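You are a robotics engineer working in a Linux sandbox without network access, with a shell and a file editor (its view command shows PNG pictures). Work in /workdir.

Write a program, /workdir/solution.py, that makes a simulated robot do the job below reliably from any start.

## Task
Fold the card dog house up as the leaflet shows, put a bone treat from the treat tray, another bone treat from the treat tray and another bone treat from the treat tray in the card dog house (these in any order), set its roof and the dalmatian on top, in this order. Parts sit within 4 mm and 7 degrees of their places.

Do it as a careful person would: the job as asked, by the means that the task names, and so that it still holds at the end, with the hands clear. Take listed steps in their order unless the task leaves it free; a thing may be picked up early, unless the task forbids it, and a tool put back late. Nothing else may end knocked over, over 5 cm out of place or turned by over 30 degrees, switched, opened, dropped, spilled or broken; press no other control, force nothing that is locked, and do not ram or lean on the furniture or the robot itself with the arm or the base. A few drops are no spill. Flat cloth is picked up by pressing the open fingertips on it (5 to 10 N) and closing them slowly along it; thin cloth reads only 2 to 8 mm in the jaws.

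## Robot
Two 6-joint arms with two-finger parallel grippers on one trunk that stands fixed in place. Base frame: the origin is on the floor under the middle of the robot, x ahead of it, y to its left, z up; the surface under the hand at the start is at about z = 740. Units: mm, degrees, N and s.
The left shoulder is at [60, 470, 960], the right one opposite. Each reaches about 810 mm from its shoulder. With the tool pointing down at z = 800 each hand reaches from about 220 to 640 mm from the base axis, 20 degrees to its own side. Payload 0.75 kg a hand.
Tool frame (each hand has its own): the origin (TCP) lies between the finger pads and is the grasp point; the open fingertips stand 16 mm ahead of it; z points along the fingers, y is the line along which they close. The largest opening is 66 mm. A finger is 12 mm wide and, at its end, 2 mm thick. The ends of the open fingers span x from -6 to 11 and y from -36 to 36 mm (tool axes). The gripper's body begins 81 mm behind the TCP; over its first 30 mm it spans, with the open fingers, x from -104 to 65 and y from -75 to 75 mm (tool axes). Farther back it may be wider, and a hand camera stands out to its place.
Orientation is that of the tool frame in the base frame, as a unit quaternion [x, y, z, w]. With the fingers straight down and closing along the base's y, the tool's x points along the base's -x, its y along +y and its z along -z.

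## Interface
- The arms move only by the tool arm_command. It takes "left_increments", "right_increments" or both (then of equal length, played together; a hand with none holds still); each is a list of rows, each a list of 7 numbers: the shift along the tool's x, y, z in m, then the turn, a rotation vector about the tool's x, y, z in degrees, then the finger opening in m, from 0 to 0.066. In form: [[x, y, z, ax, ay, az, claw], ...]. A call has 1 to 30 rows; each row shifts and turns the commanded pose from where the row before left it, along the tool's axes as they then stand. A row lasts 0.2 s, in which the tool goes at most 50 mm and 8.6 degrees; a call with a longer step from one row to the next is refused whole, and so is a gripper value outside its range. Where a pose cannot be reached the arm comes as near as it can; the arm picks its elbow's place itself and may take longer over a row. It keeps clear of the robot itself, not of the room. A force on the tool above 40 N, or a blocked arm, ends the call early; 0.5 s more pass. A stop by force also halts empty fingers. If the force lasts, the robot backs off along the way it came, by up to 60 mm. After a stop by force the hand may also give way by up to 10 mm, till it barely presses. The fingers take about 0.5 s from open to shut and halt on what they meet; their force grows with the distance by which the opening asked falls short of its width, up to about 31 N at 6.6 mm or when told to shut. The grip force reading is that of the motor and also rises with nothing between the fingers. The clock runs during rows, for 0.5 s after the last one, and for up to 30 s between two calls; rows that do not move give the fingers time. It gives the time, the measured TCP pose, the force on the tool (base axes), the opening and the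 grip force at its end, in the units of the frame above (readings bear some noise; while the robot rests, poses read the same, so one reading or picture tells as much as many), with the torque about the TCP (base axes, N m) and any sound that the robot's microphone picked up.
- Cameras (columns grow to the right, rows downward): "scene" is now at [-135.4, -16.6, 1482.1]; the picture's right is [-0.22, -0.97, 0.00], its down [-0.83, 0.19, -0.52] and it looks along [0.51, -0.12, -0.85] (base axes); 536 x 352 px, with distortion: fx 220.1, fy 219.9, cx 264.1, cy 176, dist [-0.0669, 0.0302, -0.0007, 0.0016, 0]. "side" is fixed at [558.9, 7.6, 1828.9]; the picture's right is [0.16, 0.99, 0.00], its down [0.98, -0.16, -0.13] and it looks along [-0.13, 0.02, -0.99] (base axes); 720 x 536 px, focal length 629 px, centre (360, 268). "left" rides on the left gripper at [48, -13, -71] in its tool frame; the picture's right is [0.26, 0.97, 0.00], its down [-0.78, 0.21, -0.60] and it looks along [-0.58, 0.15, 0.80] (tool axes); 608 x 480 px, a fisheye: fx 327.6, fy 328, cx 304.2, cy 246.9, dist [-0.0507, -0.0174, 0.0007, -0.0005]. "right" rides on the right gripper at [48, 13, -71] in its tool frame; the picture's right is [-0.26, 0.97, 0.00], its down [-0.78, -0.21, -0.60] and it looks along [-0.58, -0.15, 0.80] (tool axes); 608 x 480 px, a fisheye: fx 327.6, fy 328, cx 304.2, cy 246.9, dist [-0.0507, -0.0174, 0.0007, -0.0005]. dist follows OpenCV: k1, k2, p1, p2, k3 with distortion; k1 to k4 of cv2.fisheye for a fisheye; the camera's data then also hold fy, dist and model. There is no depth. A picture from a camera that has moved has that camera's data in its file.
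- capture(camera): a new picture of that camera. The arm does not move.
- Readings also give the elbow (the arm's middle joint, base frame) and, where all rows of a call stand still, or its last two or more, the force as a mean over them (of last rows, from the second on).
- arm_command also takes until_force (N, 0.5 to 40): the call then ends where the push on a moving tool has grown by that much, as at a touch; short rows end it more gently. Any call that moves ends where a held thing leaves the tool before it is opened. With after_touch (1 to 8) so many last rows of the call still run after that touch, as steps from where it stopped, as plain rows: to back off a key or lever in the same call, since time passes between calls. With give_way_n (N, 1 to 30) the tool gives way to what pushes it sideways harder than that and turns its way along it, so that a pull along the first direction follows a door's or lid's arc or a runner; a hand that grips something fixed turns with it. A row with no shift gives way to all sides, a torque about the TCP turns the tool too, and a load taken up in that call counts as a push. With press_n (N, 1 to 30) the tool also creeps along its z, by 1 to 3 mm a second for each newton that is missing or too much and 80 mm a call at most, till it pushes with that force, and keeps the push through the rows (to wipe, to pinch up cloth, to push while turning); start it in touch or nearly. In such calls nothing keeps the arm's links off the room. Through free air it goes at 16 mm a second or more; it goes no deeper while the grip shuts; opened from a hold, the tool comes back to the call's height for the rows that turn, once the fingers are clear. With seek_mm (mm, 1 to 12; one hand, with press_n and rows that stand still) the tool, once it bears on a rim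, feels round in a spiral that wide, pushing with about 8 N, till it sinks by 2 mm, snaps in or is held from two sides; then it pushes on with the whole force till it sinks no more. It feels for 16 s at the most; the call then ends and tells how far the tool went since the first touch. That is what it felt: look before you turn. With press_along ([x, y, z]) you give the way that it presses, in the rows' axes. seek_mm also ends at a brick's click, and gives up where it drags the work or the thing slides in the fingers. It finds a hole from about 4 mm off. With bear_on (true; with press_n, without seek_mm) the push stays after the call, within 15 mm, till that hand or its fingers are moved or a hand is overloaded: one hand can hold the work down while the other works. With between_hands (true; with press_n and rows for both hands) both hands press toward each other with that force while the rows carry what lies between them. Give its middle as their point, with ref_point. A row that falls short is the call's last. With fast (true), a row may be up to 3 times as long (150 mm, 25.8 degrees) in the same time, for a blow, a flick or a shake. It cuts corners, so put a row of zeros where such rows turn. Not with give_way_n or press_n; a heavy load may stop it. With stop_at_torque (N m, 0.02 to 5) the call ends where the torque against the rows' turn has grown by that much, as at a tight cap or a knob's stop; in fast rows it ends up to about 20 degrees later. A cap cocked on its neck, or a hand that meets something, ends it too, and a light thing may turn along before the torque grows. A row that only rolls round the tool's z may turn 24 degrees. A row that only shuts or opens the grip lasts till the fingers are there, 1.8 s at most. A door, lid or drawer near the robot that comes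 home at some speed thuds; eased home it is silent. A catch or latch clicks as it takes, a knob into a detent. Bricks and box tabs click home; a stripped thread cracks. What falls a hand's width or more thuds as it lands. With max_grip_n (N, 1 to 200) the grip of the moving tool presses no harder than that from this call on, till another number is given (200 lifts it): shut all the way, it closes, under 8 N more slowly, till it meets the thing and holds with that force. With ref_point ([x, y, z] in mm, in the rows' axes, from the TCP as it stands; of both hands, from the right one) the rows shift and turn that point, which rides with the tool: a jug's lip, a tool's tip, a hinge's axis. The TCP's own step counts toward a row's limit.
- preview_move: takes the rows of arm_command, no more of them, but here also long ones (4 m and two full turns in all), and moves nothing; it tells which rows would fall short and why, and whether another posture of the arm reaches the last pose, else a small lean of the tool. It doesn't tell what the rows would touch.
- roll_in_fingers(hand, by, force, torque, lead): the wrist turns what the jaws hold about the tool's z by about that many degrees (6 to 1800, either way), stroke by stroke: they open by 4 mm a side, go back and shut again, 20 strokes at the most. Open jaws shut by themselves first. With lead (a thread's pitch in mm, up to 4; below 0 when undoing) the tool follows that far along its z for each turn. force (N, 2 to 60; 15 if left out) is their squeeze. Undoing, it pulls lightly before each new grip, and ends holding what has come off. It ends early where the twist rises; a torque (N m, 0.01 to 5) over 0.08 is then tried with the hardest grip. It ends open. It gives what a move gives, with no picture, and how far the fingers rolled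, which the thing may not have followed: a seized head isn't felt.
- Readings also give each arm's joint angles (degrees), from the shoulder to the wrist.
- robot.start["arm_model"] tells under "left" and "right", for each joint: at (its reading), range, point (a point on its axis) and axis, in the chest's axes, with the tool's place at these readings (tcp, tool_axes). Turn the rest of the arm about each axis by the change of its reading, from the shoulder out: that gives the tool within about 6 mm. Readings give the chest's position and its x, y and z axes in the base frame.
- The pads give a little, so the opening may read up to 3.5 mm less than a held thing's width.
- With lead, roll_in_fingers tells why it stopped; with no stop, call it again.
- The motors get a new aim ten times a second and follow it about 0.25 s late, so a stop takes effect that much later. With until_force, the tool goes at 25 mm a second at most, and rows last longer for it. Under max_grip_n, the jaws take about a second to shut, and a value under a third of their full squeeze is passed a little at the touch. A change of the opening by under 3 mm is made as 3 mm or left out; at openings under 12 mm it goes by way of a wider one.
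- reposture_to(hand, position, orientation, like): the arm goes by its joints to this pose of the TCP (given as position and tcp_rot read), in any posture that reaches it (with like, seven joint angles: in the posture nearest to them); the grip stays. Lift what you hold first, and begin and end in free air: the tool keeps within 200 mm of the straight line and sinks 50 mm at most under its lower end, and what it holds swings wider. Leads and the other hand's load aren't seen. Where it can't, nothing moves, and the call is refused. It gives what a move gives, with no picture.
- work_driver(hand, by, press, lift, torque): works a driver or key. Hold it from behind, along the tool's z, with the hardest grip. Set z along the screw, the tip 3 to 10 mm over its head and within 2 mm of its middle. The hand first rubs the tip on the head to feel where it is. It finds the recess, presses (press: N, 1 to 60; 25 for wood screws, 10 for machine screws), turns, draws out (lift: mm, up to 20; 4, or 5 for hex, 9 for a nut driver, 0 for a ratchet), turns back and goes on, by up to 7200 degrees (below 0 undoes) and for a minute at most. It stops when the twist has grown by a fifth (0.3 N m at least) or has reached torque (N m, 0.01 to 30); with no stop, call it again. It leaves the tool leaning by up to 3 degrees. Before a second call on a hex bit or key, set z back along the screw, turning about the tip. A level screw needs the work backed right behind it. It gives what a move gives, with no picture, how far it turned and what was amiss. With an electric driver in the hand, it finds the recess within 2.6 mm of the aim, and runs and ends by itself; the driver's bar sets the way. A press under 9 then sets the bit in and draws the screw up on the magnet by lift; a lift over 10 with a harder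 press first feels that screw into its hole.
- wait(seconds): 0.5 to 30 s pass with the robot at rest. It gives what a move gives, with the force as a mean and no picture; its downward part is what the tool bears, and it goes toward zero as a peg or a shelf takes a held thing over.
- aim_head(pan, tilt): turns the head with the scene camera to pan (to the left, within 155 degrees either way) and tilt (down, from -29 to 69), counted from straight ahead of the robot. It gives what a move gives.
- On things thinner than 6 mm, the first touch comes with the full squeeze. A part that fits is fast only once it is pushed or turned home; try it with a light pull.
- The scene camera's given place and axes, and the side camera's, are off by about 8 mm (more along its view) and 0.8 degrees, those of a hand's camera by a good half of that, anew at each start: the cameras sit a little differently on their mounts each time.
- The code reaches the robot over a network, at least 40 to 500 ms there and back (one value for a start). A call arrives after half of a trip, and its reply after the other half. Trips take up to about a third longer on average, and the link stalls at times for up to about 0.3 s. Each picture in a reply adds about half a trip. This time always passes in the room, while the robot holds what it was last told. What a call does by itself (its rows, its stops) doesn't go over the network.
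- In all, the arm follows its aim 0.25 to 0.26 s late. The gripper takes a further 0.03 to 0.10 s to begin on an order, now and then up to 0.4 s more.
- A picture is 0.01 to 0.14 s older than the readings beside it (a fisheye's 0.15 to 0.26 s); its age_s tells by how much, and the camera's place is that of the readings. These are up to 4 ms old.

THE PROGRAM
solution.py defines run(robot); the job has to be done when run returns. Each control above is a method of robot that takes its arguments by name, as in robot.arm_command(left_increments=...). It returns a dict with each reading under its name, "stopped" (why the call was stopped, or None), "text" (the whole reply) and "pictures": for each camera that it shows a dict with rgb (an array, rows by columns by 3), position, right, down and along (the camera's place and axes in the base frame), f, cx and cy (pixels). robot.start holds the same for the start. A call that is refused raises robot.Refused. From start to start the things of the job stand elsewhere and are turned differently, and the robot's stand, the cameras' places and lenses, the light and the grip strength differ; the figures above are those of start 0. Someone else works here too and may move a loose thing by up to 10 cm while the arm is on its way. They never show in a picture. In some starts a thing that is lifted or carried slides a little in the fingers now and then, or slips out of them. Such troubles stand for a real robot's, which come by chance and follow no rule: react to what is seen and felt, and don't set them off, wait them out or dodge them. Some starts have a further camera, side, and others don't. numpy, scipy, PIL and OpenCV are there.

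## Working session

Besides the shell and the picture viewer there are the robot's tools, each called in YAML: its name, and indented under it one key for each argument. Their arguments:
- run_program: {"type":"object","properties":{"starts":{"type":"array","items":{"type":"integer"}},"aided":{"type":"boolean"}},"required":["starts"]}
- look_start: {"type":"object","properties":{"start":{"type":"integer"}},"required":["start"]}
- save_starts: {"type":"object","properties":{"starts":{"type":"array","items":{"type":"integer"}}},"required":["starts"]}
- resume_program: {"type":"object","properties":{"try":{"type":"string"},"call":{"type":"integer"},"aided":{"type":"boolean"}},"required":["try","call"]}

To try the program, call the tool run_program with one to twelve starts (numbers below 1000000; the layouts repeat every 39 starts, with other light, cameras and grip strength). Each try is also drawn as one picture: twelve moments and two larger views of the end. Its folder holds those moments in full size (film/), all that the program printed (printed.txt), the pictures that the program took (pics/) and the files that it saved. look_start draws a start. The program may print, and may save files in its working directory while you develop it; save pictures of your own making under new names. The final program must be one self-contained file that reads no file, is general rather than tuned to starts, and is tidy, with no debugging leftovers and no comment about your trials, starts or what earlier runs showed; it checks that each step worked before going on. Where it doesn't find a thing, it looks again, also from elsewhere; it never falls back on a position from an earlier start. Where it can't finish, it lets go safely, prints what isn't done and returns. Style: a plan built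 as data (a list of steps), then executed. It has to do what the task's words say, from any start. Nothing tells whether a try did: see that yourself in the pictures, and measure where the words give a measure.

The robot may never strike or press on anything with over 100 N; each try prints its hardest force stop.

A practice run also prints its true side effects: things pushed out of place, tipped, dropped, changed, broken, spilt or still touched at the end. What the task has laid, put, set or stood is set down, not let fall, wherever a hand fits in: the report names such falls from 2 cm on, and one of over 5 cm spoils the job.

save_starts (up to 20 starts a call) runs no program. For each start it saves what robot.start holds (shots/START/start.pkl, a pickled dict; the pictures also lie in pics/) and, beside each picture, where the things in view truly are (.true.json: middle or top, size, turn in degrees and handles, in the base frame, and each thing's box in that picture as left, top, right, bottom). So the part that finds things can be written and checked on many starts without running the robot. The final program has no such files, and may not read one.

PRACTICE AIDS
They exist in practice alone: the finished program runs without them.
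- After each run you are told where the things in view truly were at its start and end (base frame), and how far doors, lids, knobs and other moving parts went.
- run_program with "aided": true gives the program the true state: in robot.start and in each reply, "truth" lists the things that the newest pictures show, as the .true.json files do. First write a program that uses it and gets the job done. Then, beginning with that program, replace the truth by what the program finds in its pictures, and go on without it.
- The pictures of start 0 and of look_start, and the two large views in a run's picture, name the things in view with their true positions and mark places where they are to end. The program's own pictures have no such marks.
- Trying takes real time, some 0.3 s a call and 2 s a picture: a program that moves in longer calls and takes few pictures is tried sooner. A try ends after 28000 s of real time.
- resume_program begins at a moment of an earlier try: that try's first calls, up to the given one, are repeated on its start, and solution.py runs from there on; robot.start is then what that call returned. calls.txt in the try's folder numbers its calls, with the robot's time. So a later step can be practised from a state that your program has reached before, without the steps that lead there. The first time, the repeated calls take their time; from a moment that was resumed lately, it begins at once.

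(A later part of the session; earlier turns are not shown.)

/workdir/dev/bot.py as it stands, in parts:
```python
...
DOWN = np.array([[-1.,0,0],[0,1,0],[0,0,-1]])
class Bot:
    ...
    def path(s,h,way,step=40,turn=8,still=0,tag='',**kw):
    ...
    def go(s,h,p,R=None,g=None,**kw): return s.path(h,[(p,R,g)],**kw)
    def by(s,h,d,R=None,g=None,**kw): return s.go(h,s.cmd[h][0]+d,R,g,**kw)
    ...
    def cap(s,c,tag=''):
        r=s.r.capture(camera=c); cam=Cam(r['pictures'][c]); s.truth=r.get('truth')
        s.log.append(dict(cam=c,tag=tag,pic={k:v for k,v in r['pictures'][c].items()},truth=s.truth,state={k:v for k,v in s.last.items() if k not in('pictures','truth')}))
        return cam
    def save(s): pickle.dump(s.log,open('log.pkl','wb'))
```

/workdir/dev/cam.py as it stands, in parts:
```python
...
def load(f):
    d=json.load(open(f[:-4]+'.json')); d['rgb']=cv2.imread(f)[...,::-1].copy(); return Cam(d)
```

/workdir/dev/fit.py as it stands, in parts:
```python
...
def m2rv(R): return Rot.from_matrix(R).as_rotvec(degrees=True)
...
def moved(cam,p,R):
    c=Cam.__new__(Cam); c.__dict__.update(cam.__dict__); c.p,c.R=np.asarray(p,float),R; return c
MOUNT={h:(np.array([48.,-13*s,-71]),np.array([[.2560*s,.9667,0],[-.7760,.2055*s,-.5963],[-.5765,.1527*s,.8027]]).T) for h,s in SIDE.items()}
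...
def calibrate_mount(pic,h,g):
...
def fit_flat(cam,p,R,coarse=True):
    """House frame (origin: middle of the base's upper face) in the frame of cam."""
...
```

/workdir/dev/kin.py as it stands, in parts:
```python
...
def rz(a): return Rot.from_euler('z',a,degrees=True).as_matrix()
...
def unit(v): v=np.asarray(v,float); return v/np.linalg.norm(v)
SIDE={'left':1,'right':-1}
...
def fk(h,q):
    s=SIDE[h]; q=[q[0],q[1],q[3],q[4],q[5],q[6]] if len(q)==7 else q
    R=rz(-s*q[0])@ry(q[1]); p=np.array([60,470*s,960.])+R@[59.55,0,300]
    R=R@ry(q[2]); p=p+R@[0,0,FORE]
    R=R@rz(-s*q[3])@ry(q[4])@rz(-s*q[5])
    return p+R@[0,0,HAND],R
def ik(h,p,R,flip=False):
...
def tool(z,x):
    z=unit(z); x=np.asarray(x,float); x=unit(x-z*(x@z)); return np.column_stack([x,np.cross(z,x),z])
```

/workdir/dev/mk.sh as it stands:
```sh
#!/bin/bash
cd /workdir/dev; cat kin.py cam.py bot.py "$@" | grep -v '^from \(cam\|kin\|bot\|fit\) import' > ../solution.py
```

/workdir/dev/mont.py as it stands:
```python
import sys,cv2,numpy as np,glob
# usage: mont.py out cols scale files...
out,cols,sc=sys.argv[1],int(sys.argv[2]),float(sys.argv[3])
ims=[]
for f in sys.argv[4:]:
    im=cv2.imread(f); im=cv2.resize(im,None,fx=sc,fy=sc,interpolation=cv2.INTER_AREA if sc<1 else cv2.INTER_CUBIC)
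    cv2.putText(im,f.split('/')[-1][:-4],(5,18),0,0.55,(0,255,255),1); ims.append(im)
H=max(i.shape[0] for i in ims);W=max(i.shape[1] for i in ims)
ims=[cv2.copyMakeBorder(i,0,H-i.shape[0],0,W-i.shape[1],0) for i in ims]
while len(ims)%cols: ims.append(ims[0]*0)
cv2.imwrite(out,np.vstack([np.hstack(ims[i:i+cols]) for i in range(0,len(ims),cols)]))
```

```bash
cd /workdir; cat > dev/exp.py <<'E'
TIP=np.array([2.6,0,15.6])
class Exp(Bot):
    def __init__(s,robot,mount=None):
        Bot.__init__(s,robot)
        s.mount=mount or {h:calibrate_mount(robot.start['pictures'][h],h,robot.start[h+'_gripper_width'])[:2] for h in SIDE}
        if not mount: print('MOUNT',{h:(s.mount[h][0].round(2).tolist(),m2rv(s.mount[h][1]).round(2).tolist()) for h in SIDE})
        H=[t for t in robot.start.get('truth',[]) if t['name']=='card dog house']
        if H: s.H={h:(np.array(H[0]['centre'])+[0,0,1],rz(H[0]['yaw'])) for h in SIDE}
    def meas(s,h): return fk(h,s.last[h+'_joint angles']) if False else Bot.meas(s,h)
    def eye(s,h,tag=''):
        c=s.cap(h,tag); p,R=s.meas(h); mp,mR=s.mount[h]
        return moved(c,p+R@mp,R@mR)
    def look(s,h,tag=''):
        c=s.eye(h,tag); p,R,n,e=fit_flat(c,*s.H[h])
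        if n>25: s.H[h]=(p,R)
        print('  look',h,n,round(e,2),p,m2rv(R),'tip',s.tip(h))
    def tip(s,h,off=TIP):
        p,R=s.meas(h); hp,hR=s.H[h]; return (p+R@off-hp)@hR
    def pose(s,h,tip,Rh,off=TIP):
        hp,hR=s.H[h]; R=hR@Rh; return hp+hR@np.array(tip,float)-R@off,R
    def to(s,h,tip,Rh,g=None,off=TIP,**kw):
        p,R=s.pose(h,tip,Rh,off); bias=s.bias.get(h,0) if hasattr(s,'bias') else 0
        return s.go(h,p+bias,R,g,**kw)
    def settle(s,h):
        if not hasattr(s,'bias'): s.bias={}
        s.bias[h]=s.cmd[h][0]-s.meas(h)[0]
    def angles(s,c='side',tag=''):
        s.cap(c,tag)
        print('  ',tag,[(t['name'][15:].replace(' wall','').replace('right','R').replace('left','L'),t['now']) for t in s.truth if abs(t.get('now',0))>.4],[(t['centre'],t['yaw'],t['tilt']) for t in s.truth if t['name']=='card dog house'])
E
cat > dev/e3.py <<'E'
def run(robot):
    b=Exp(robot); L,Rt='left','right'
    b.go(L,[330,200,950],DOWN)
    hR=b.H[Rt][1]
    Rh=hR.T@tool([0.1,0.25,-1],[-.5,-1,0])
    b.to(Rt,[0,-10,100],Rh); b.look(Rt); b.to(Rt,[0,-10,25],Rh,40); b.look(Rt); b.settle(Rt)
    for z in (5,0,-3,-6):
        b.to(Rt,[0,-10,z],Rh,still=2); print(b.tip(Rt))
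    t=np.radians(42); z=np.array([0,-np.sin(t),-np.cos(t)]); Rw=tool(z,[-1,0,0])
    g=24; sg=-np.sign(Rw[2,1]); off=TIP+[0,sg*g/2,0]
    b.to(L,[0,190,100],Rw,g,off); b.look(L); b.to(L,[0,175,20],Rw,g,off); b.look(L); b.settle(L)
    for z in (3,-2,-5):
        b.to(L,[0,172,z],Rw,g,off,still=2); print(b.tip(L,off))
    b.look(L); print(b.tip(L,off))
    for y in (160,154,148,140,130):
        b.to(L,[0,y,-5],Rw,g,off,step=3); print(b.tip(L,off)); b.angles(L,str(y))
    b.angles('right')
    b.save()
E
dev/mk.sh fit.py exp.py e3.py
```

```text
(no output)
```

run_program:
  starts: [30]
  aided: true

```text
start 30: the program ran to its end; ended at 29 s after 28 calls; force stops 3, the hardest at 48 N; side effects: kennel is still touched; kennel back is still touched; picture: runs/006_start30/film.png
truly, at the start (base frame, mm): card dog house middle [395.0, -55.0, 741.0], turned 28.0 degrees; bone treat middle [463.0, 232.0, 753.0], turned -134.0 degrees; card dog house inside top [394.0, -51.0, 742.0], turned 28.0 degrees; bone treat middle [421.0, 278.0, 753.0], turned -141.0 degrees; bone treat middle [505.0, 186.0, 753.0], turned -127.0 degrees; red dog house roof middle [457.0, -481.0, 792.0], turned 96.0 degrees; stamped dalmatian middle [295.0, -465.0, 804.0], turned -71.0 degrees; card dog house left front ear middle [351.0, -169.0, 741.0], turned to -0.0 degrees (shut 90.0, open 0.0); card dog house left outer wall middle [310.0, -100.0, 741.0], turned to 0.0 degrees (shut 90.0, open 0.0); card dog house left wall top middle [285.0, -114.0, 741.0], turned to -0.0 degrees (shut 90.0, open 0.0); card dog house left inner wall middle [260.0, -127.0, 741.0], turned to -0.0 degrees (shut 90.0, open 0.0); card dog house front gable middle [441.0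, -141.0, 741.0], turned to -0.0 degrees (shut 90.0, open 0.0); card dog house left back ear middle [276.0, -27.0, 741.0], turned to 0.0 degrees (shut 90.0, open 0.0); card dog house back gable middle [350.0, 32.0, 741.0], turned to -0.0 degrees (shut 90.0, open 0.0); card dog house right back ear middle [440.0, 60.0, 741.0], turned to 0.0 degrees (shut 90.0, open 0.0); card dog house right front ear middle [515.0, -82.0, 741.0], turned to 0.0 degrees (shut 90.0, open 0.0)
truly, at the end (base frame, mm): card dog house middle [414.0, -86.0, 741.0], turned 31.0 degrees; bone treat middle [463.0, 232.0, 753.0], turned -134.0 degrees; card dog house inside top [412.0, -83.0, 742.0], turned 31.0 degrees; bone treat middle [421.0, 278.0, 753.0], turned -141.0 degrees; bone treat middle [505.0, 186.0, 753.0], turned -127.0 degrees; red dog house roof middle [457.0, -481.0, 792.0], turned 96.0 degrees; stamped dalmatian middle [295.0, -465.0, 804.0], turned -71.0 degrees; card dog house back gable middle [363.0, -3.0, 741.0], turned to 0.0 degrees (shut 90.0, open 0.0); card dog house right outer wall middle [497.0, -36.0, 741.0], turned to 0.0 degrees (shut 90.0, open 0.0); card dog house right back ear middle [452.0, 31.0, 741.0], turned to 0.0 degrees (shut 90.0, open 0.0); card dog house left outer wall middle [331.0, -136.0, 741.0], turned to 0.0 degrees (shut 90.0, open 0.0); card dog house left back ear middle [293.0, -66.0, 741.0], turned to 0.0 degrees (shut 90.0, open 0.0); card dog house right wall top middle [521.0, -21.0, 741.0], turned to -0.0 degrees (shut 90.0, open 0.0); card dog house front gable middle [465.0, -170.0, 741.0], turned to 0.0 degrees (shut 90.0, open 0.0); card dog house left wall top middle [307.0, -151.0, 741.0], turned to 0.0 degrees (shut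 90.0, open 0.0); card dog house right front ear middle [535.0, -107.0, 741.0], turned to 0.0 degrees (shut 90.0, open 0.0)
truly, parts that move: card dog house left front ear turns from 90 (shut) to 0 (open) degrees: -0 at the start, -0 to -0 on the way, 0 at the end; card dog house left outer wall turns from 90 (shut) to 0 (open) degrees: 0 at the start, 0 to 0 on the way, 0 at the end; card dog house left wall top turns from 90 (shut) to 0 (open) degrees: -0 at the start, -0 to -0 on the way, 0 at the end; card dog house left inner wall turns from 90 (shut) to 0 (open) degrees: -0 at the start, -0 to -0 on the way, -0 at the end; card dog house front gable turns from 90 (shut) to 0 (open) degrees: -0 at the start, -0 to -0 on the way, 0 at the end; card dog house left back ear turns from 90 (shut) to 0 (open) degrees: 0 at the start, 0 to 0 on the way, 0 at the end; card dog house back gable turns from 90 (shut) to 0 (open) degrees: -0 at the start, -0 to -0 on the way, 0 at the end; card dog house right back ear turns from 90 (shut) to 0 (open) degrees: 0 at the start, 0 to 0 on the way, 0 at the end
MOUNT {'left': ([46.82, -15.39, -72.04], [-31.44, -24.7, 72.54]), 'right': ([53.33, 7.4, -76.3], [-25.81, -33.72, 101.27])}
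t2  l [330. 200. 950.] e [-1.7 -2.2 -2.9] F [4.0, -4.3, 0.2] g 66.1  
t4  r [399.3 -65.4 857.7] e [-1.8 -2.1  1.5] F [-2.5, -3.9, 0.6] g 66.1  
  look right 102 0.19 [395.  -53.2 745. ] [ 2.2  1.3 29.1] tip [-4.9 -8.5 98.9]
t6  r [400.7 -64.7 785.2] e [1.1 2.  5.6] F [0.6, 1.3, 2.1] g 40.0  
  look right 75 0.19 [398.3 -55.9 744.6] [ 2.1  0.9 28.5] tip [ 0.5 -4.6 30.7]
t7  r [402.2 -68.9 759.3] e [1.  3.7 5.5] F [1.4, 1.5, 1.6] g 40.0  
[ 0.9 -8.5  4.9]
t8  r [402.  -68.7 754.3] e [2.1 2.8 8.5] F [-1.8, -1.7, 6.4] g 40.0  
[ 1.4 -9.6  2.9]
t10  r [402.  -68.6 751.3] e [ 2.7  3.2 11.4] F [-3.3, -5.1, 12.7] g 39.8  
[ 2.2 -9.4  2.8]
t11  r [401.9 -68.5 748.3] e [ 3.8  3.9 14.6] F [-6.4, -7.0, 16.8] g 39.8  
[ 3.5 -9.2  3. ]
t13  l [307.4 115.3 861.6] e [ 3.1  1.1 10.8] F [0.7, 1.1, 1.0] g 23.8  
  look left 62 0.12 [384.7 -68.4 743.7] [-1.3  3.7 26.9] tip [  6.7 187.3 119. ]
t15  l [309.4  91.7 781.8] e [-0.9  7.1  4.9] F [-2.0, 2.4, 1.9] g 23.8  
  look left 52 0.13 [402.9 -70.  756.5] [-3.7  1.7 27.7] tip [ -9.6 182.   28.1]
t16  l [325.6  78.9 764.5] e [-2.1  5.   6.1] F [-1.2, 2.9, 2.4] g 23.8  
[ -2.  171.2   4. ]
t17  l [325.5  78.6 759.6] e [-2.   5.1  8.6] F [-4.9, 7.9, 11.7] g 23.9  
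[ -1.9 171.1   1.6]
t18  l [325.5  78.4 756.6] e [-1.5  5.  11.6] F [-11.7, 16.8, 24.4] g 23.9  
[ -1.6 170.5   1.5]
  look left 47 0.14 [405.9 -68.  757.8] [-4.   1.2 27.8] tip [ -5.1 161.1   9. ]
[ -4.9 170.3   1.3]
t20  l [333.7  69.6 757.5] e [-9.4 13.8 10.6] F [0.6, -0.5, 0.9] g 23.8 stopped in row 4 (left hand): the force on the tool passed i 
[ -4.7 170.2   1.2]
   160 [] [([398.0, -52.0, 741.0], 28.0, 0)]
t22  l [336.5  64.3 757.8] e [-10.   15.8  10.8] F [1.3, -0.7, 0.4] g 23.8 stopped in row 6 (left hand): the force on the tool passed i 
[ -4.3 166.2   1.4]
   154 [] [([398.0, -52.0, 741.0], 28.0, 0)]
t24  l [339.3  59.  758.2] e [-10.1  16.3   9.9] F [0.8, -0.3, 0.6] g 23.8 stopped in row 6 (left hand): the force on the tool passed i 
[ -4.1 160.8   0.6]
   148 [] [([398.0, -52.0, 741.0], 28.0, 0)]
t27  l [343.   52.  758.7] e [ 3.2 -3.2  9.2] F [-2.5, 3.0, 8.7] g 22.9  
[ -1.5 128.9  -1.4]
   140 [] [([412.0, -81.0, 741.0], 29.0, 0)]
t28  l [347.7  43.2 759.3] e [ 2.9 -2.   8.6] F [-2.3, 3.1, 7.7] g 23.0  
[ -1.1 120.2  -1.9]
   130 [] [([414.0, -86.0, 741.0], 31.0, 0)]
    [] [([414.0, -86.0, 741.0], 31.0, 0)]
```

```bash
cd /workdir; P=runs/006_start30/pics; python3 dev/mont.py v/a.png 3 0.9 $(ls $P/*_left.png | tail -6 | sed -n '1p;3p;4p;5p;6p') $(ls $P/*_right.png | tail -1)
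```

```text
(no output)
```

View /workdir/v/a.png

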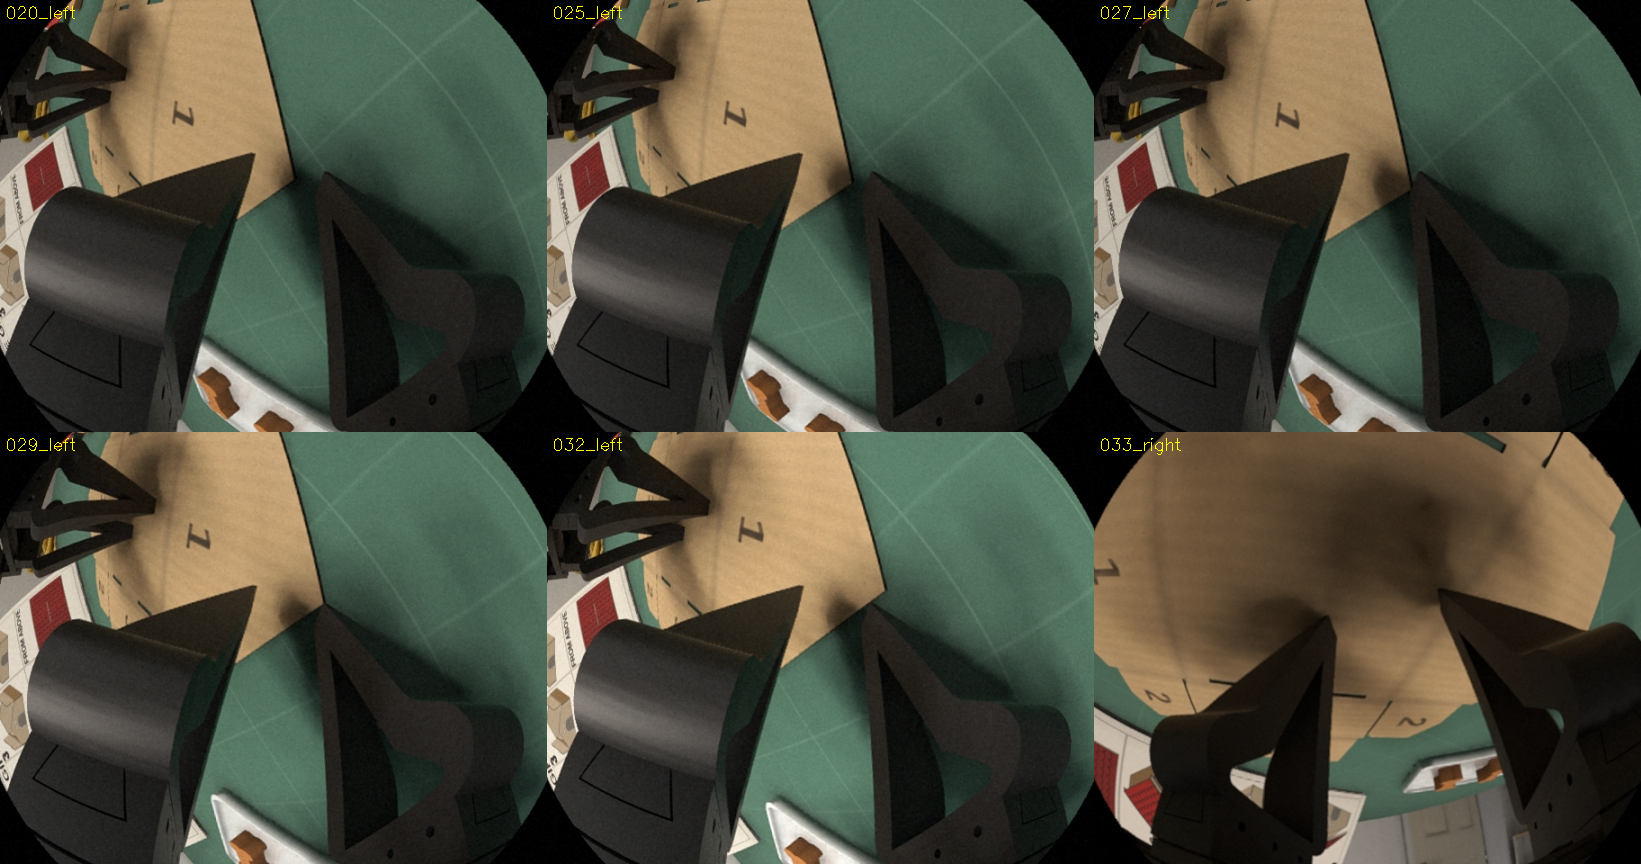

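```bash
cd /workdir; python3 - <<'E'
import pickle
for l in pickle.load(open('runs/006_start30/log.pkl','rb'))[4:]:
    s=l['state']; print(l['tag'],s['right_position'],s['right_ft_force'],s['right_joint angles'],s['left_position'],s['left_ft_force'],s['left_joint angles'], s['stopped'])
print(s['text'])
E
```

```text
 [406.5, -64.4, 762.4] [-5.0, -4.8, 14.8] [46.6, 42.4, 0.0, 86.5, 13.4, 36.4, -26.6] [324.0, 83.4, 768.2] [-11.7, 16.8, 24.4] [51.6, 31.5, 0.0, 123.8, 151.5, 20.6, -70.4] None
160 [406.1, -64.1, 762.8] [-1.8, -1.9, 1.6] [46.6, 42.4, 0.0, 86.4, 13.4, 36.5, -26.6] [324.3, 83.4, 768.1] [0.6, -0.5, 0.9] [51.6, 31.4, 0.0, 123.7, 151.1, 20.3, -69.7] stopped in row 4 (left hand): the force on the tool passed its limit at 48 N (the readings are from after the stop); the commanded pose is now the measured one
154 [405.9, -63.9, 763.1] [-0.2, -0.8, 0.1] [46.6, 42.4, 0.0, 86.4, 13.4, 36.6, -26.6] [326.5, 80.1, 768.6] [1.3, -0.7, 0.4] [51.6, 31.7, 0.0, 122.8, 150.5, 19.7, -69.0] stopped in row 6 (left hand): the force on the tool passed its limit at 47 N (the readings are from after the stop); the commanded pose is now the measured one
148 [406.0, -64.0, 763.1] [-1.0, -1.0, -0.1] [46.6, 42.4, 0.0, 86.4, 13.4, 36.6, -26.6] [329.2, 75.3, 768.1] [0.8, -0.3, 0.6] [51.8, 32.2, 0.0, 121.5, 149.7, 18.8, -68.0] stopped in row 6 (left hand): the force on the tool passed its limit at 44 N (the readings are from after the stop); the commanded pose is now the measured one
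140 [405.8, -63.6, 763.5] [-1.1, -0.2, -0.8] [46.6, 42.4, 0.0, 86.4, 13.4, 36.7, -26.6] [346.2, 48.8, 767.9] [-2.5, 3.0, 8.7] [52.2, 35.5, 0.0, 115.0, 147.2, 17.5, -64.7] None
130 [405.8, -63.6, 763.5] [-0.6, -1.1, -0.3] [46.6, 42.4, 0.0, 86.3, 13.4, 36.7, -26.6] [350.6, 41.2, 767.9] [-2.3, 3.1, 7.7] [52.3, 36.3, 0.0, 112.9, 144.9, 16.2, -62.1] None
 [405.8, -63.6, 763.5] [-0.6, -1.1, -0.3] [46.6, 42.4, 0.0, 86.3, 13.4, 36.7, -26.6] [350.6, 41.2, 767.9] [-2.3, 3.1, 7.7] [52.3, 36.3, 0.0, 112.9, 144.9, 16.2, -62.1] None
clock: 28.5
left_position: [350.6, 41.2, 767.9]
left_tcp_rot: [-0.222, 0.897, -0.376, 0.071]
left_ft_force: [-2.3, 3.1, 7.7]
left_wrist_torque: [-0.18, 0.04, -0.04]
left_gripper_width: 23.0
left_finger_force: 0.2
left_joint angles: [52.3, 36.3, 0.0, 112.9, 144.9, 16.2, -62.1]
left_elbow: [198.1, 290.8, 1167.0]
right_position: [405.8, -63.6, 763.5]
right_tcp_rot: [-0.519, 0.841, 0.102, 0.111]
right_ft_force: [-0.6, -1.1, -0.3]
right_wrist_torque: [0.13, -0.1, -0.04]
right_gripper_width: 40.0
right_finger_force: 0.0
right_joint angles: [46.6, 42.4, 0.0, 86.3, 13.4, 36.7, -26.6]
right_elbow: [228.9, -290.9, 1142.1]
left joints allow a turn about the tool's z of: [110.0, -240.0]
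chest position: [-0.2, -0.0, 960.0]
chest axes: [[1.0, 0.0, 0.0001], [0.0, 1.0, 0.0], [-0.0001, 0.0, 1.0]]
head pan, tilt: [-14.9, 54.9]
stops so far: 3, the hardest at 48 N
```

```bash
cd /workdir; cat >> dev/exp.py <<'E'
    def touch(s,h,f=4,st=1.0,n=14,quiet=True):
        f0=s.last[h+'_ft_force'][2]
        for i in range(n):
            z0=s.meas(h)[0][2]
            s.mute=quiet; s.by(h,np.array([0,0,-st]),still=1); s.mute=False
            if s.last[h+'_ft_force'][2]-f0>f and z0-s.meas(h)[0][2]<.4*st: break
        s.show(h,'touch%d'%i)
    def show(s,h,tag=''):
        if not getattr(s,'mute',False): Bot.show(s,h,tag)
E
cat > dev/e3.py <<'E'
def run(robot):
    b=Exp(robot); L,Rt='left','right'; b.mute=True
    b.go(L,[330,200,950],DOWN)
    hR=b.H[Rt][1]
    Rh=hR.T@tool([0.1,0.25,-1],[-.5,-1,0])
    b.to(Rt,[0,-10,100],Rh); b.look(Rt); b.to(Rt,[0,-10,25],Rh,0); b.look(Rt); b.settle(Rt)
    b.to(Rt,[0,-10,-8],Rh,still=2); b.mute=False; b.show(Rt); b.mute=True
    t=np.radians(42); z=np.array([0,-np.sin(t),-np.cos(t)]); Rw=tool(z,[-1,0,0])
    g=24; sg=-np.sign(Rw[2,1]); off=TIP+[0,sg*g/2,0]
    b.to(L,[0,190,100],Rw,g,off); b.look(L); b.to(L,[0,175,20],Rw,g,off); b.look(L); b.settle(L)
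    b.to(L,[0,165,4],Rw,g,off); b.look(L); print(b.tip(L,off)); b.touch(L,3)
    hR=b.H[L][1]
    for d in ([0,-4,0],[0,-4,0],[0,-4,0],[0,-4,0],[0,0,3],[0,-1,4],[0,-2,6],[0,-4,10]):
        b.by(L,hR@d,step=2); print(b.tip(L,off),b.last['right_ft_force']); b.angles(L,str(d))
    b.save()
E
dev/mk.sh fit.py exp.py e3.py
```

```text
(no output)
```

run_program:
  starts: [30]
  aided: true

```text
start 30: the program ran to its end; ended at 28 s after 32 calls; force stops 0; side effects: kennel is still touched; picture: runs/007_start30/film.png
truly, at the start (base frame, mm): card dog house middle [395.0, -55.0, 741.0], turned 28.0 degrees; bone treat middle [463.0, 232.0, 753.0], turned -134.0 degrees; card dog house inside top [394.0, -51.0, 742.0], turned 28.0 degrees; bone treat middle [421.0, 278.0, 753.0], turned -141.0 degrees; bone treat middle [505.0, 186.0, 753.0], turned -127.0 degrees; red dog house roof middle [457.0, -481.0, 792.0], turned 96.0 degrees; stamped dalmatian middle [295.0, -465.0, 804.0], turned -71.0 degrees; card dog house left front ear middle [351.0, -169.0, 741.0], turned to -0.0 degrees (shut 90.0, open 0.0); card dog house left outer wall middle [310.0, -100.0, 741.0], turned to 0.0 degrees (shut 90.0, open 0.0); card dog house left wall top middle [285.0, -114.0, 741.0], turned to -0.0 degrees (shut 90.0, open 0.0); card dog house left inner wall middle [260.0, -127.0, 741.0], turned to -0.0 degrees (shut 90.0, open 0.0); card dog house front gable middle [441.0, -141.0, 741.0], turned to -0.0 degrees (shut 90.0, open 0.0); card dog house left back ear middle [276.0, -27.0, 741.0], turned to 0.0 degrees (shut 90.0, open 0.0); card dog house back gable middle [350.0, 32.0, 741.0], turned to -0.0 degrees (shut 90.0, open 0.0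); card dog house right back ear middle [440.0, 60.0, 741.0], turned to 0.0 degrees (shut 90.0, open 0.0); card dog house right front ear middle [515.0, -82.0, 741.0], turned to 0.0 degrees (shut 90.0, open 0.0)
truly, at the end (base frame, mm): card dog house middle [405.0, -60.0, 741.0], turned 27.0 degrees; bone treat middle [463.0, 232.0, 753.0], turned -134.0 degrees; card dog house inside top [403.0, -56.0, 742.0], turned 27.0 degrees; bone treat middle [421.0, 278.0, 753.0], turned -141.0 degrees; bone treat middle [505.0, 186.0, 753.0], turned -127.0 degrees; red dog house roof middle [457.0, -481.0, 792.0], turned 96.0 degrees; stamped dalmatian middle [295.0, -465.0, 804.0], turned -71.0 degrees; card dog house back gable middle [361.0, 27.0, 741.0], turned to 0.1 degrees (shut 90.0, open 0.0); card dog house front gable middle [449.0, -147.0, 741.0], turned to 0.0 degrees (shut 90.0, open 0.0); card dog house left outer wall middle [318.0, -104.0, 741.0], turned to 0.0 degrees (shut 90.0, open 0.0); card dog house right outer wall middle [492.0, -16.0, 741.0], turned to 0.0 degrees (shut 90.0, open 0.0); card dog house left back ear middle [286.0, -30.0, 741.0], turned to 0.0 degrees (shut 90.0, open 0.0); card dog house left front ear middle [358.0, -174.0, 741.0], turned to 0.0 degrees (shut 90.0, open 0.0); card dog house right front ear middle [524.0, -90.0, 741.0], turned to 0.0 degrees (shut 90.0, open 0.0); card dog house right back ear middle [452.0, 54.0, 741.0], turned to 0.0 degrees (shut 90.0, open 0.0); card dog house left wall top middle [293.0, -116.0, 741.0], turned to 0.0 degrees (shut 90.0, open 0.0)
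truly, parts that move: card dog house left front ear turns from 90 (shut) to 0 (open) degrees: -0 at the start, -0 to -0 on the way, 0 at the end; card dog house left outer wall turns from 90 (shut) to 0 (open) degrees: 0 at the start, 0 to 0 on the way, 0 at the end; card dog house left wall top turns from 90 (shut) to 0 (open) degrees: -0 at the start, -0 to -0 on the way, 0 at the end; card dog house left inner wall turns from 90 (shut) to 0 (open) degrees: -0 at the start, -0 to -0 on the way, -0 at the end; card dog house front gable turns from 90 (shut) to 0 (open) degrees: -0 at the start, -0 to -0 on the way, 0 at the end; card dog house left back ear turns from 90 (shut) to 0 (open) degrees: 0 at the start, 0 to 0 on the way, 0 at the end; card dog house back gable turns from 90 (shut) to 0 (open) degrees: -0 at the start, -0 to 0.1 on the way, 0.1 at the end; card dog house right back ear turns from 90 (shut) to 0 (open) degrees: 0 at the start, 0 to 0 on the way, 0 at the end
MOUNT {'left': ([46.82, -15.39, -72.04], [-31.44, -24.7, 72.54]), 'right': ([53.33, 7.4, -76.3], [-25.81, -33.72, 101.27])}
  look right 102 0.18 [395.7 -53.  744.5] [ 2.3  1.2 29. ] tip [-5.4 -7.9 99.1]
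  look right 61 0.15 [398.6 -56.5 745.6] [ 2.2  0.9 28.6] tip [ 1.2 -4.4 27.9]
t8  r [402.2 -68.9 748.6] e [ 1.5  6.2 13.7] F [-3.9, -4.1, 14.7] g 0.0  
  look left 63 0.1 [384.7 -69.4 743. ] [-1.2  3.3 26.6] tip [  7.7 188.  119. ]
  look left 53 0.13 [402.  -70.7 756.2] [-3.6  1.8 27.7] tip [ -8.8 182.   29. ]
  look left 47 0.12 [404.3 -68.9 757.4] [-3.7  1.5 27.9] tip [ -1.7 156.9   9.8]
[ -1.5 166.2   2.2]
t17 touch3 l [328.4  71.5 760.3] e [0.3 7.7 7.7] F [-5.4, 6.9, 8.8] g 24.5  
t18  l [330.3  67.9 760.5] e [-0.1  8.7  7.4] F [-6.1, 6.9, 6.7] g 24.5  
[ -0.7 161.7   0. ] [-4.1, -4.5, 16.2]
   [0, -4, 0] [] [([397.0, -53.0, 741.0], 28.0, 0)]
t19  l [332.2  64.4 760.7] e [-0.8 10.8  7.5] F [-13.0, 20.3, 22.5] g 24.7  
[ -0.2 159.9   0.2] [-3.7, -3.8, 14.0]
   [0, -4, 0] [] [([397.0, -53.0, 741.0], 28.0, 0)]
t20  l [334.   60.9 760.9] e [0.5 9.4 7.3] F [-5.1, 7.9, 7.0] g 24.7  
[  0.2 154.1  -0.1] [-2.2, -4.1, 13.6]
   [0, -4, 0] [] [([401.0, -56.0, 741.0], 28.0, 0)]
t22  l [335.9  57.4 761.2] e [1.6 9.3 7.1] F [-5.6, 9.3, 9.2] g 24.5  
[  1.1 149.4  -0.2] [-1.6, -3.8, 12.4]
   [0, -4, 0] [] [([405.0, -60.0, 741.0], 27.0, 0)]
t23  l [336.   57.6 764.2] e [-0.6  7.5  3.8] F [-0.9, 2.8, 2.3] g 24.3  
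[ -1.4 149.1  -0.6] [-2.7, -5.1, 14.7]
   [0, 0, 3] [] [([405.0, -60.0, 741.0], 27.0, 0)]
t24  l [336.5  57.  768.2] e [-1.3  8.  -0.5] F [-0.2, 0.8, -0.1] g 23.9  
[ -1.7 149.3  -0.9] [-2.2, -4.9, 14.4]
   [0, -1, 4] [] [([405.0, -60.0, 741.0], 27.0, 0)]
t26  l [337.5  55.6 774.3] e [-3.1  9.8 -5.4] F [-0.6, 1.1, -3.5] g 24.3  
[ -2.3 150.1   0.3] [-3.6, -5.8, 14.4]
   [0, -2, 6] [] [([405.0, -60.0, 741.0], 27.0, 0)]
t28  l [339.4  52.8 784.5] e [-4.5  9.6 -6.5] F [0.4, 1.2, -3.9] g 24.3  
[ -3.6 146.8   9.2] [-2.4, -5.1, 16.2]
   [0, -4, 10] [] [([405.0, -60.0, 741.0], 27.0, 0)]
```

```bash
cd /workdir; P=runs/007_start30/pics; python3 - <<'E'
import cv2,glob,numpy as np,pickle
fs=sorted(glob.glob('/workdir/runs/007_start30/pics/*_left.png'))[-8:]
ims=[cv2.resize((255*(cv2.imread(f)[30:260,70:420]/255)**.7).astype(np.uint8),None,fx=1.3,fy=1.3) for f in fs]
cv2.imwrite('/workdir/v/a.png',np.vstack([np.hstack(ims[:4]),np.hstack(ims[4:])]))
for l in pickle.load(open('runs/007_start30/log.pkl','rb'))[4:]:
    s=l['state']; print(l['tag'],s['right_position'],s['right_ft_force'],s['right_wrist_torque'],s['left_wrist_torque'],s['left_joint angles'])
E
```

```text
 [404.0, -62.4, 762.3] [-3.8, -4.4, 14.1] [-0.22, 0.17, 0.04] [0.16, 0.01, 0.04] [51.2, 31.4, 0.0, 122.3, 146.3, 18.7, -65.1]
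[0, -4, 0] [404.5, -62.5, 762.3] [-4.1, -4.5, 16.2] [-0.22, 0.15, 0.03] [-0.01, 0.0, 0.01] [51.3, 32.2, 0.0, 121.4, 147.1, 18.7, -65.6]
[0, -4, 0] [404.7, -62.6, 762.2] [-3.7, -3.8, 14.0] [-0.2, 0.18, 0.04] [0.34, 0.33, -0.03] [51.6, 32.3, 0.0, 121.0, 148.0, 18.0, -66.2]
[0, -4, 0] [407.5, -64.7, 762.2] [-2.2, -4.1, 13.6] [-0.19, 0.16, 0.01] [0.01, 0.09, 0.0] [51.7, 32.8, 0.0, 119.8, 147.3, 17.5, -65.2]
[0, -4, 0] [409.9, -66.7, 762.3] [-1.6, -3.8, 12.4] [-0.18, 0.13, 0.02] [0.03, 0.12, 0.03] [51.7, 33.2, 0.0, 118.7, 147.0, 17.1, -64.5]
[0, 0, 3] [410.0, -66.7, 762.3] [-2.7, -5.1, 14.7] [-0.19, 0.13, 0.03] [-0.14, 0.02, -0.01] [52.0, 33.3, 0.0, 118.6, 146.4, 17.0, -64.1]
[0, -1, 4] [410.0, -66.6, 762.3] [-2.2, -4.9, 14.4] [-0.18, 0.06, 0.05] [-0.16, -0.03, -0.01] [52.0, 33.3, 0.0, 118.4, 144.7, 16.5, -62.3]
[0, -2, 6] [410.0, -66.6, 762.3] [-3.6, -5.8, 14.4] [-0.12, 0.11, -0.03] [-0.14, 0.02, -0.01] [52.0, 32.9, 0.0, 118.3, 142.5, 15.5, -60.1]
[0, -4, 10] [410.0, -66.6, 762.3] [-2.4, -5.1, 16.2] [-0.18, 0.08, 0.02] [-0.15, 0.03, -0.01] [52.3, 31.5, 0.0, 117.8, 138.3, 13.9, -55.5]
```

View /workdir/v/a.png

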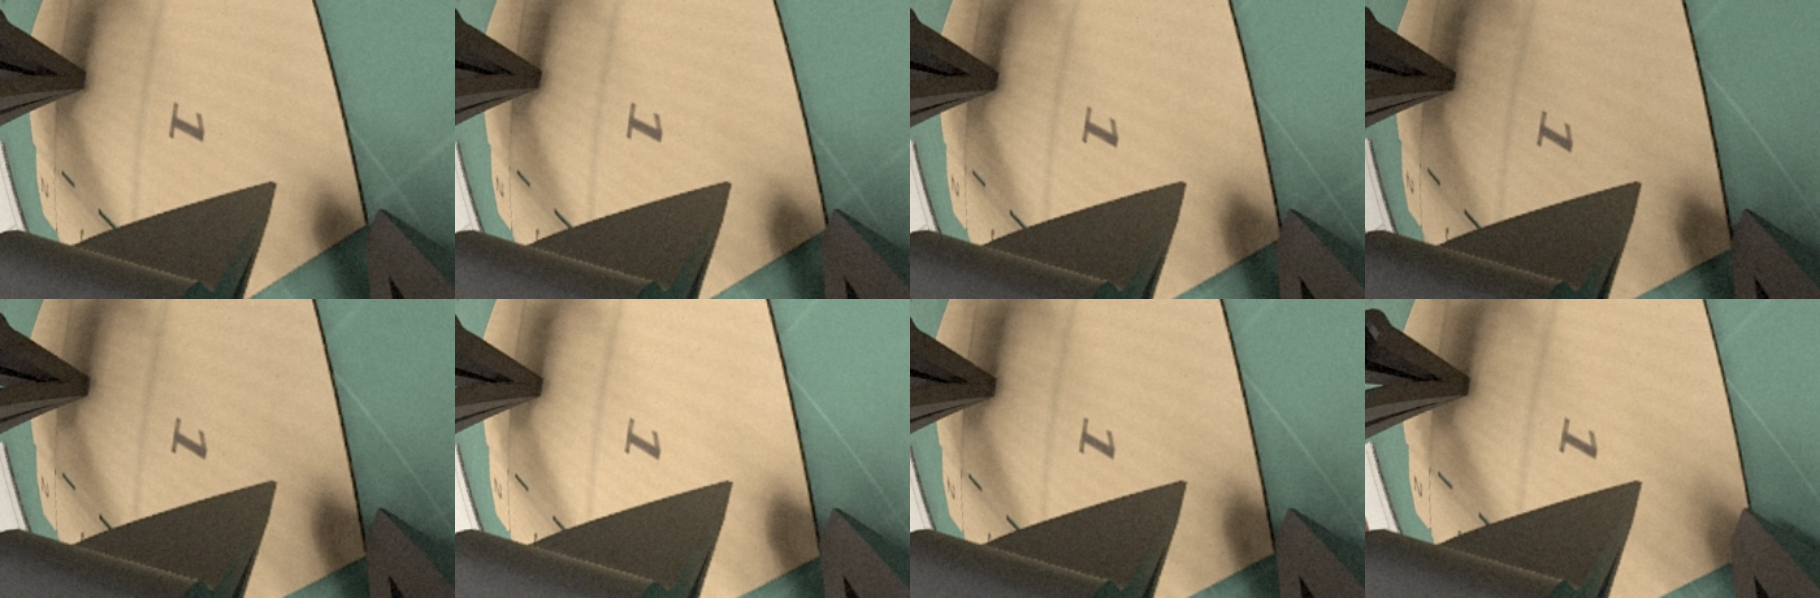

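```bash
cd /workdir; cat >> dev/exp.py <<'E'
    def repost(s,h,p,R):
        s.last=s.r.reposture_to(hand=h,position=[float(x) for x in p],orientation=[float(x) for x in Rot.from_matrix(R).as_quat()])
        s.cmd[h]=(np.array(p,float),R); s.show(h,'repost')
    def jgo(s,h,q,g=None,**kw):
        q0=ik(h,*s.cmd[h])[0]; n=int(max(np.abs(q-q0).max()/5,1))
        return s.path(h,[(*fk(h,q0+(q-q0)*(i+1)/n),g) for i in range(n)],step=49,turn=8.5,**kw)
E
cat > dev/e4.py <<'E'
def run(robot):
    b=Exp(robot); rng=np.random.default_rng(1); out=[]
    park={h:(np.array([330,400*s,1020.]),rz(-20*s)@DOWN) for h,s in SIDE.items()}
    for h in SIDE: b.repost(h,*park[h])
    b.mute=True
    c=b.H['left'][0].copy(); H0=b.H['left']
    def rec(h,tag,pic=False):
        d=dict(h=h,tag=tag,cmd=b.cmd[h],state={k:v for k,v in b.last.items() if k not in('pictures','truth')})
        if pic:
            cam=b.eye(h); d['fit']=fit_flat(cam,*H0); d['H']=H0; d['mount']=b.mount[h]
        out.append(d)
    for h in SIDE:
        k=0
        while k<16:
            p=c+[rng.uniform(-70,90),rng.uniform(-90,90)+40*SIDE[h],rng.uniform(80,170)]
            t=np.radians(rng.uniform(0,40)); a=rng.uniform(0,6.28)
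            R=tool([np.sin(t)*np.cos(a),np.sin(t)*np.sin(a),-np.cos(t)],rz(rng.uniform(0,360))[:,0])
            q,d=ik(h,p,R); w=p-200*R[:,2]
            cp=p+R@MOUNT[h][0]; al=R@MOUNT[h][1]@unit([0,-.3,1]); hit=cp+al*(742-cp[2])/al[2]
            if d>590 or not 25<q[4]<115 or abs(q[3])>100 or abs(q[5])>160 or w[0]<280 or w[0]>520 or al[2]>-.5 or np.linalg.norm(hit-c)>90: continue
            b.jgo(h,q); rec(h,'big',True); k+=1
            if k%4==0:
                for dd in ([0,0,-4],[0,0,-4],[0,0,-4],[0,0,-4],[0,0,4],[0,0,4],[0,0,4],[0,0,4]):
                    b.by(h,np.array(dd)); rec(h,'small')
                b.last=robot.wait(seconds=2); rec(h,'wait',True)
        b.jgo(h,ik(h,*park[h])[0])
    pickle.dump(out,open('arm.pkl','wb'))
E
dev/mk.sh fit.py exp.py e4.py
```

```text
(no output)
```

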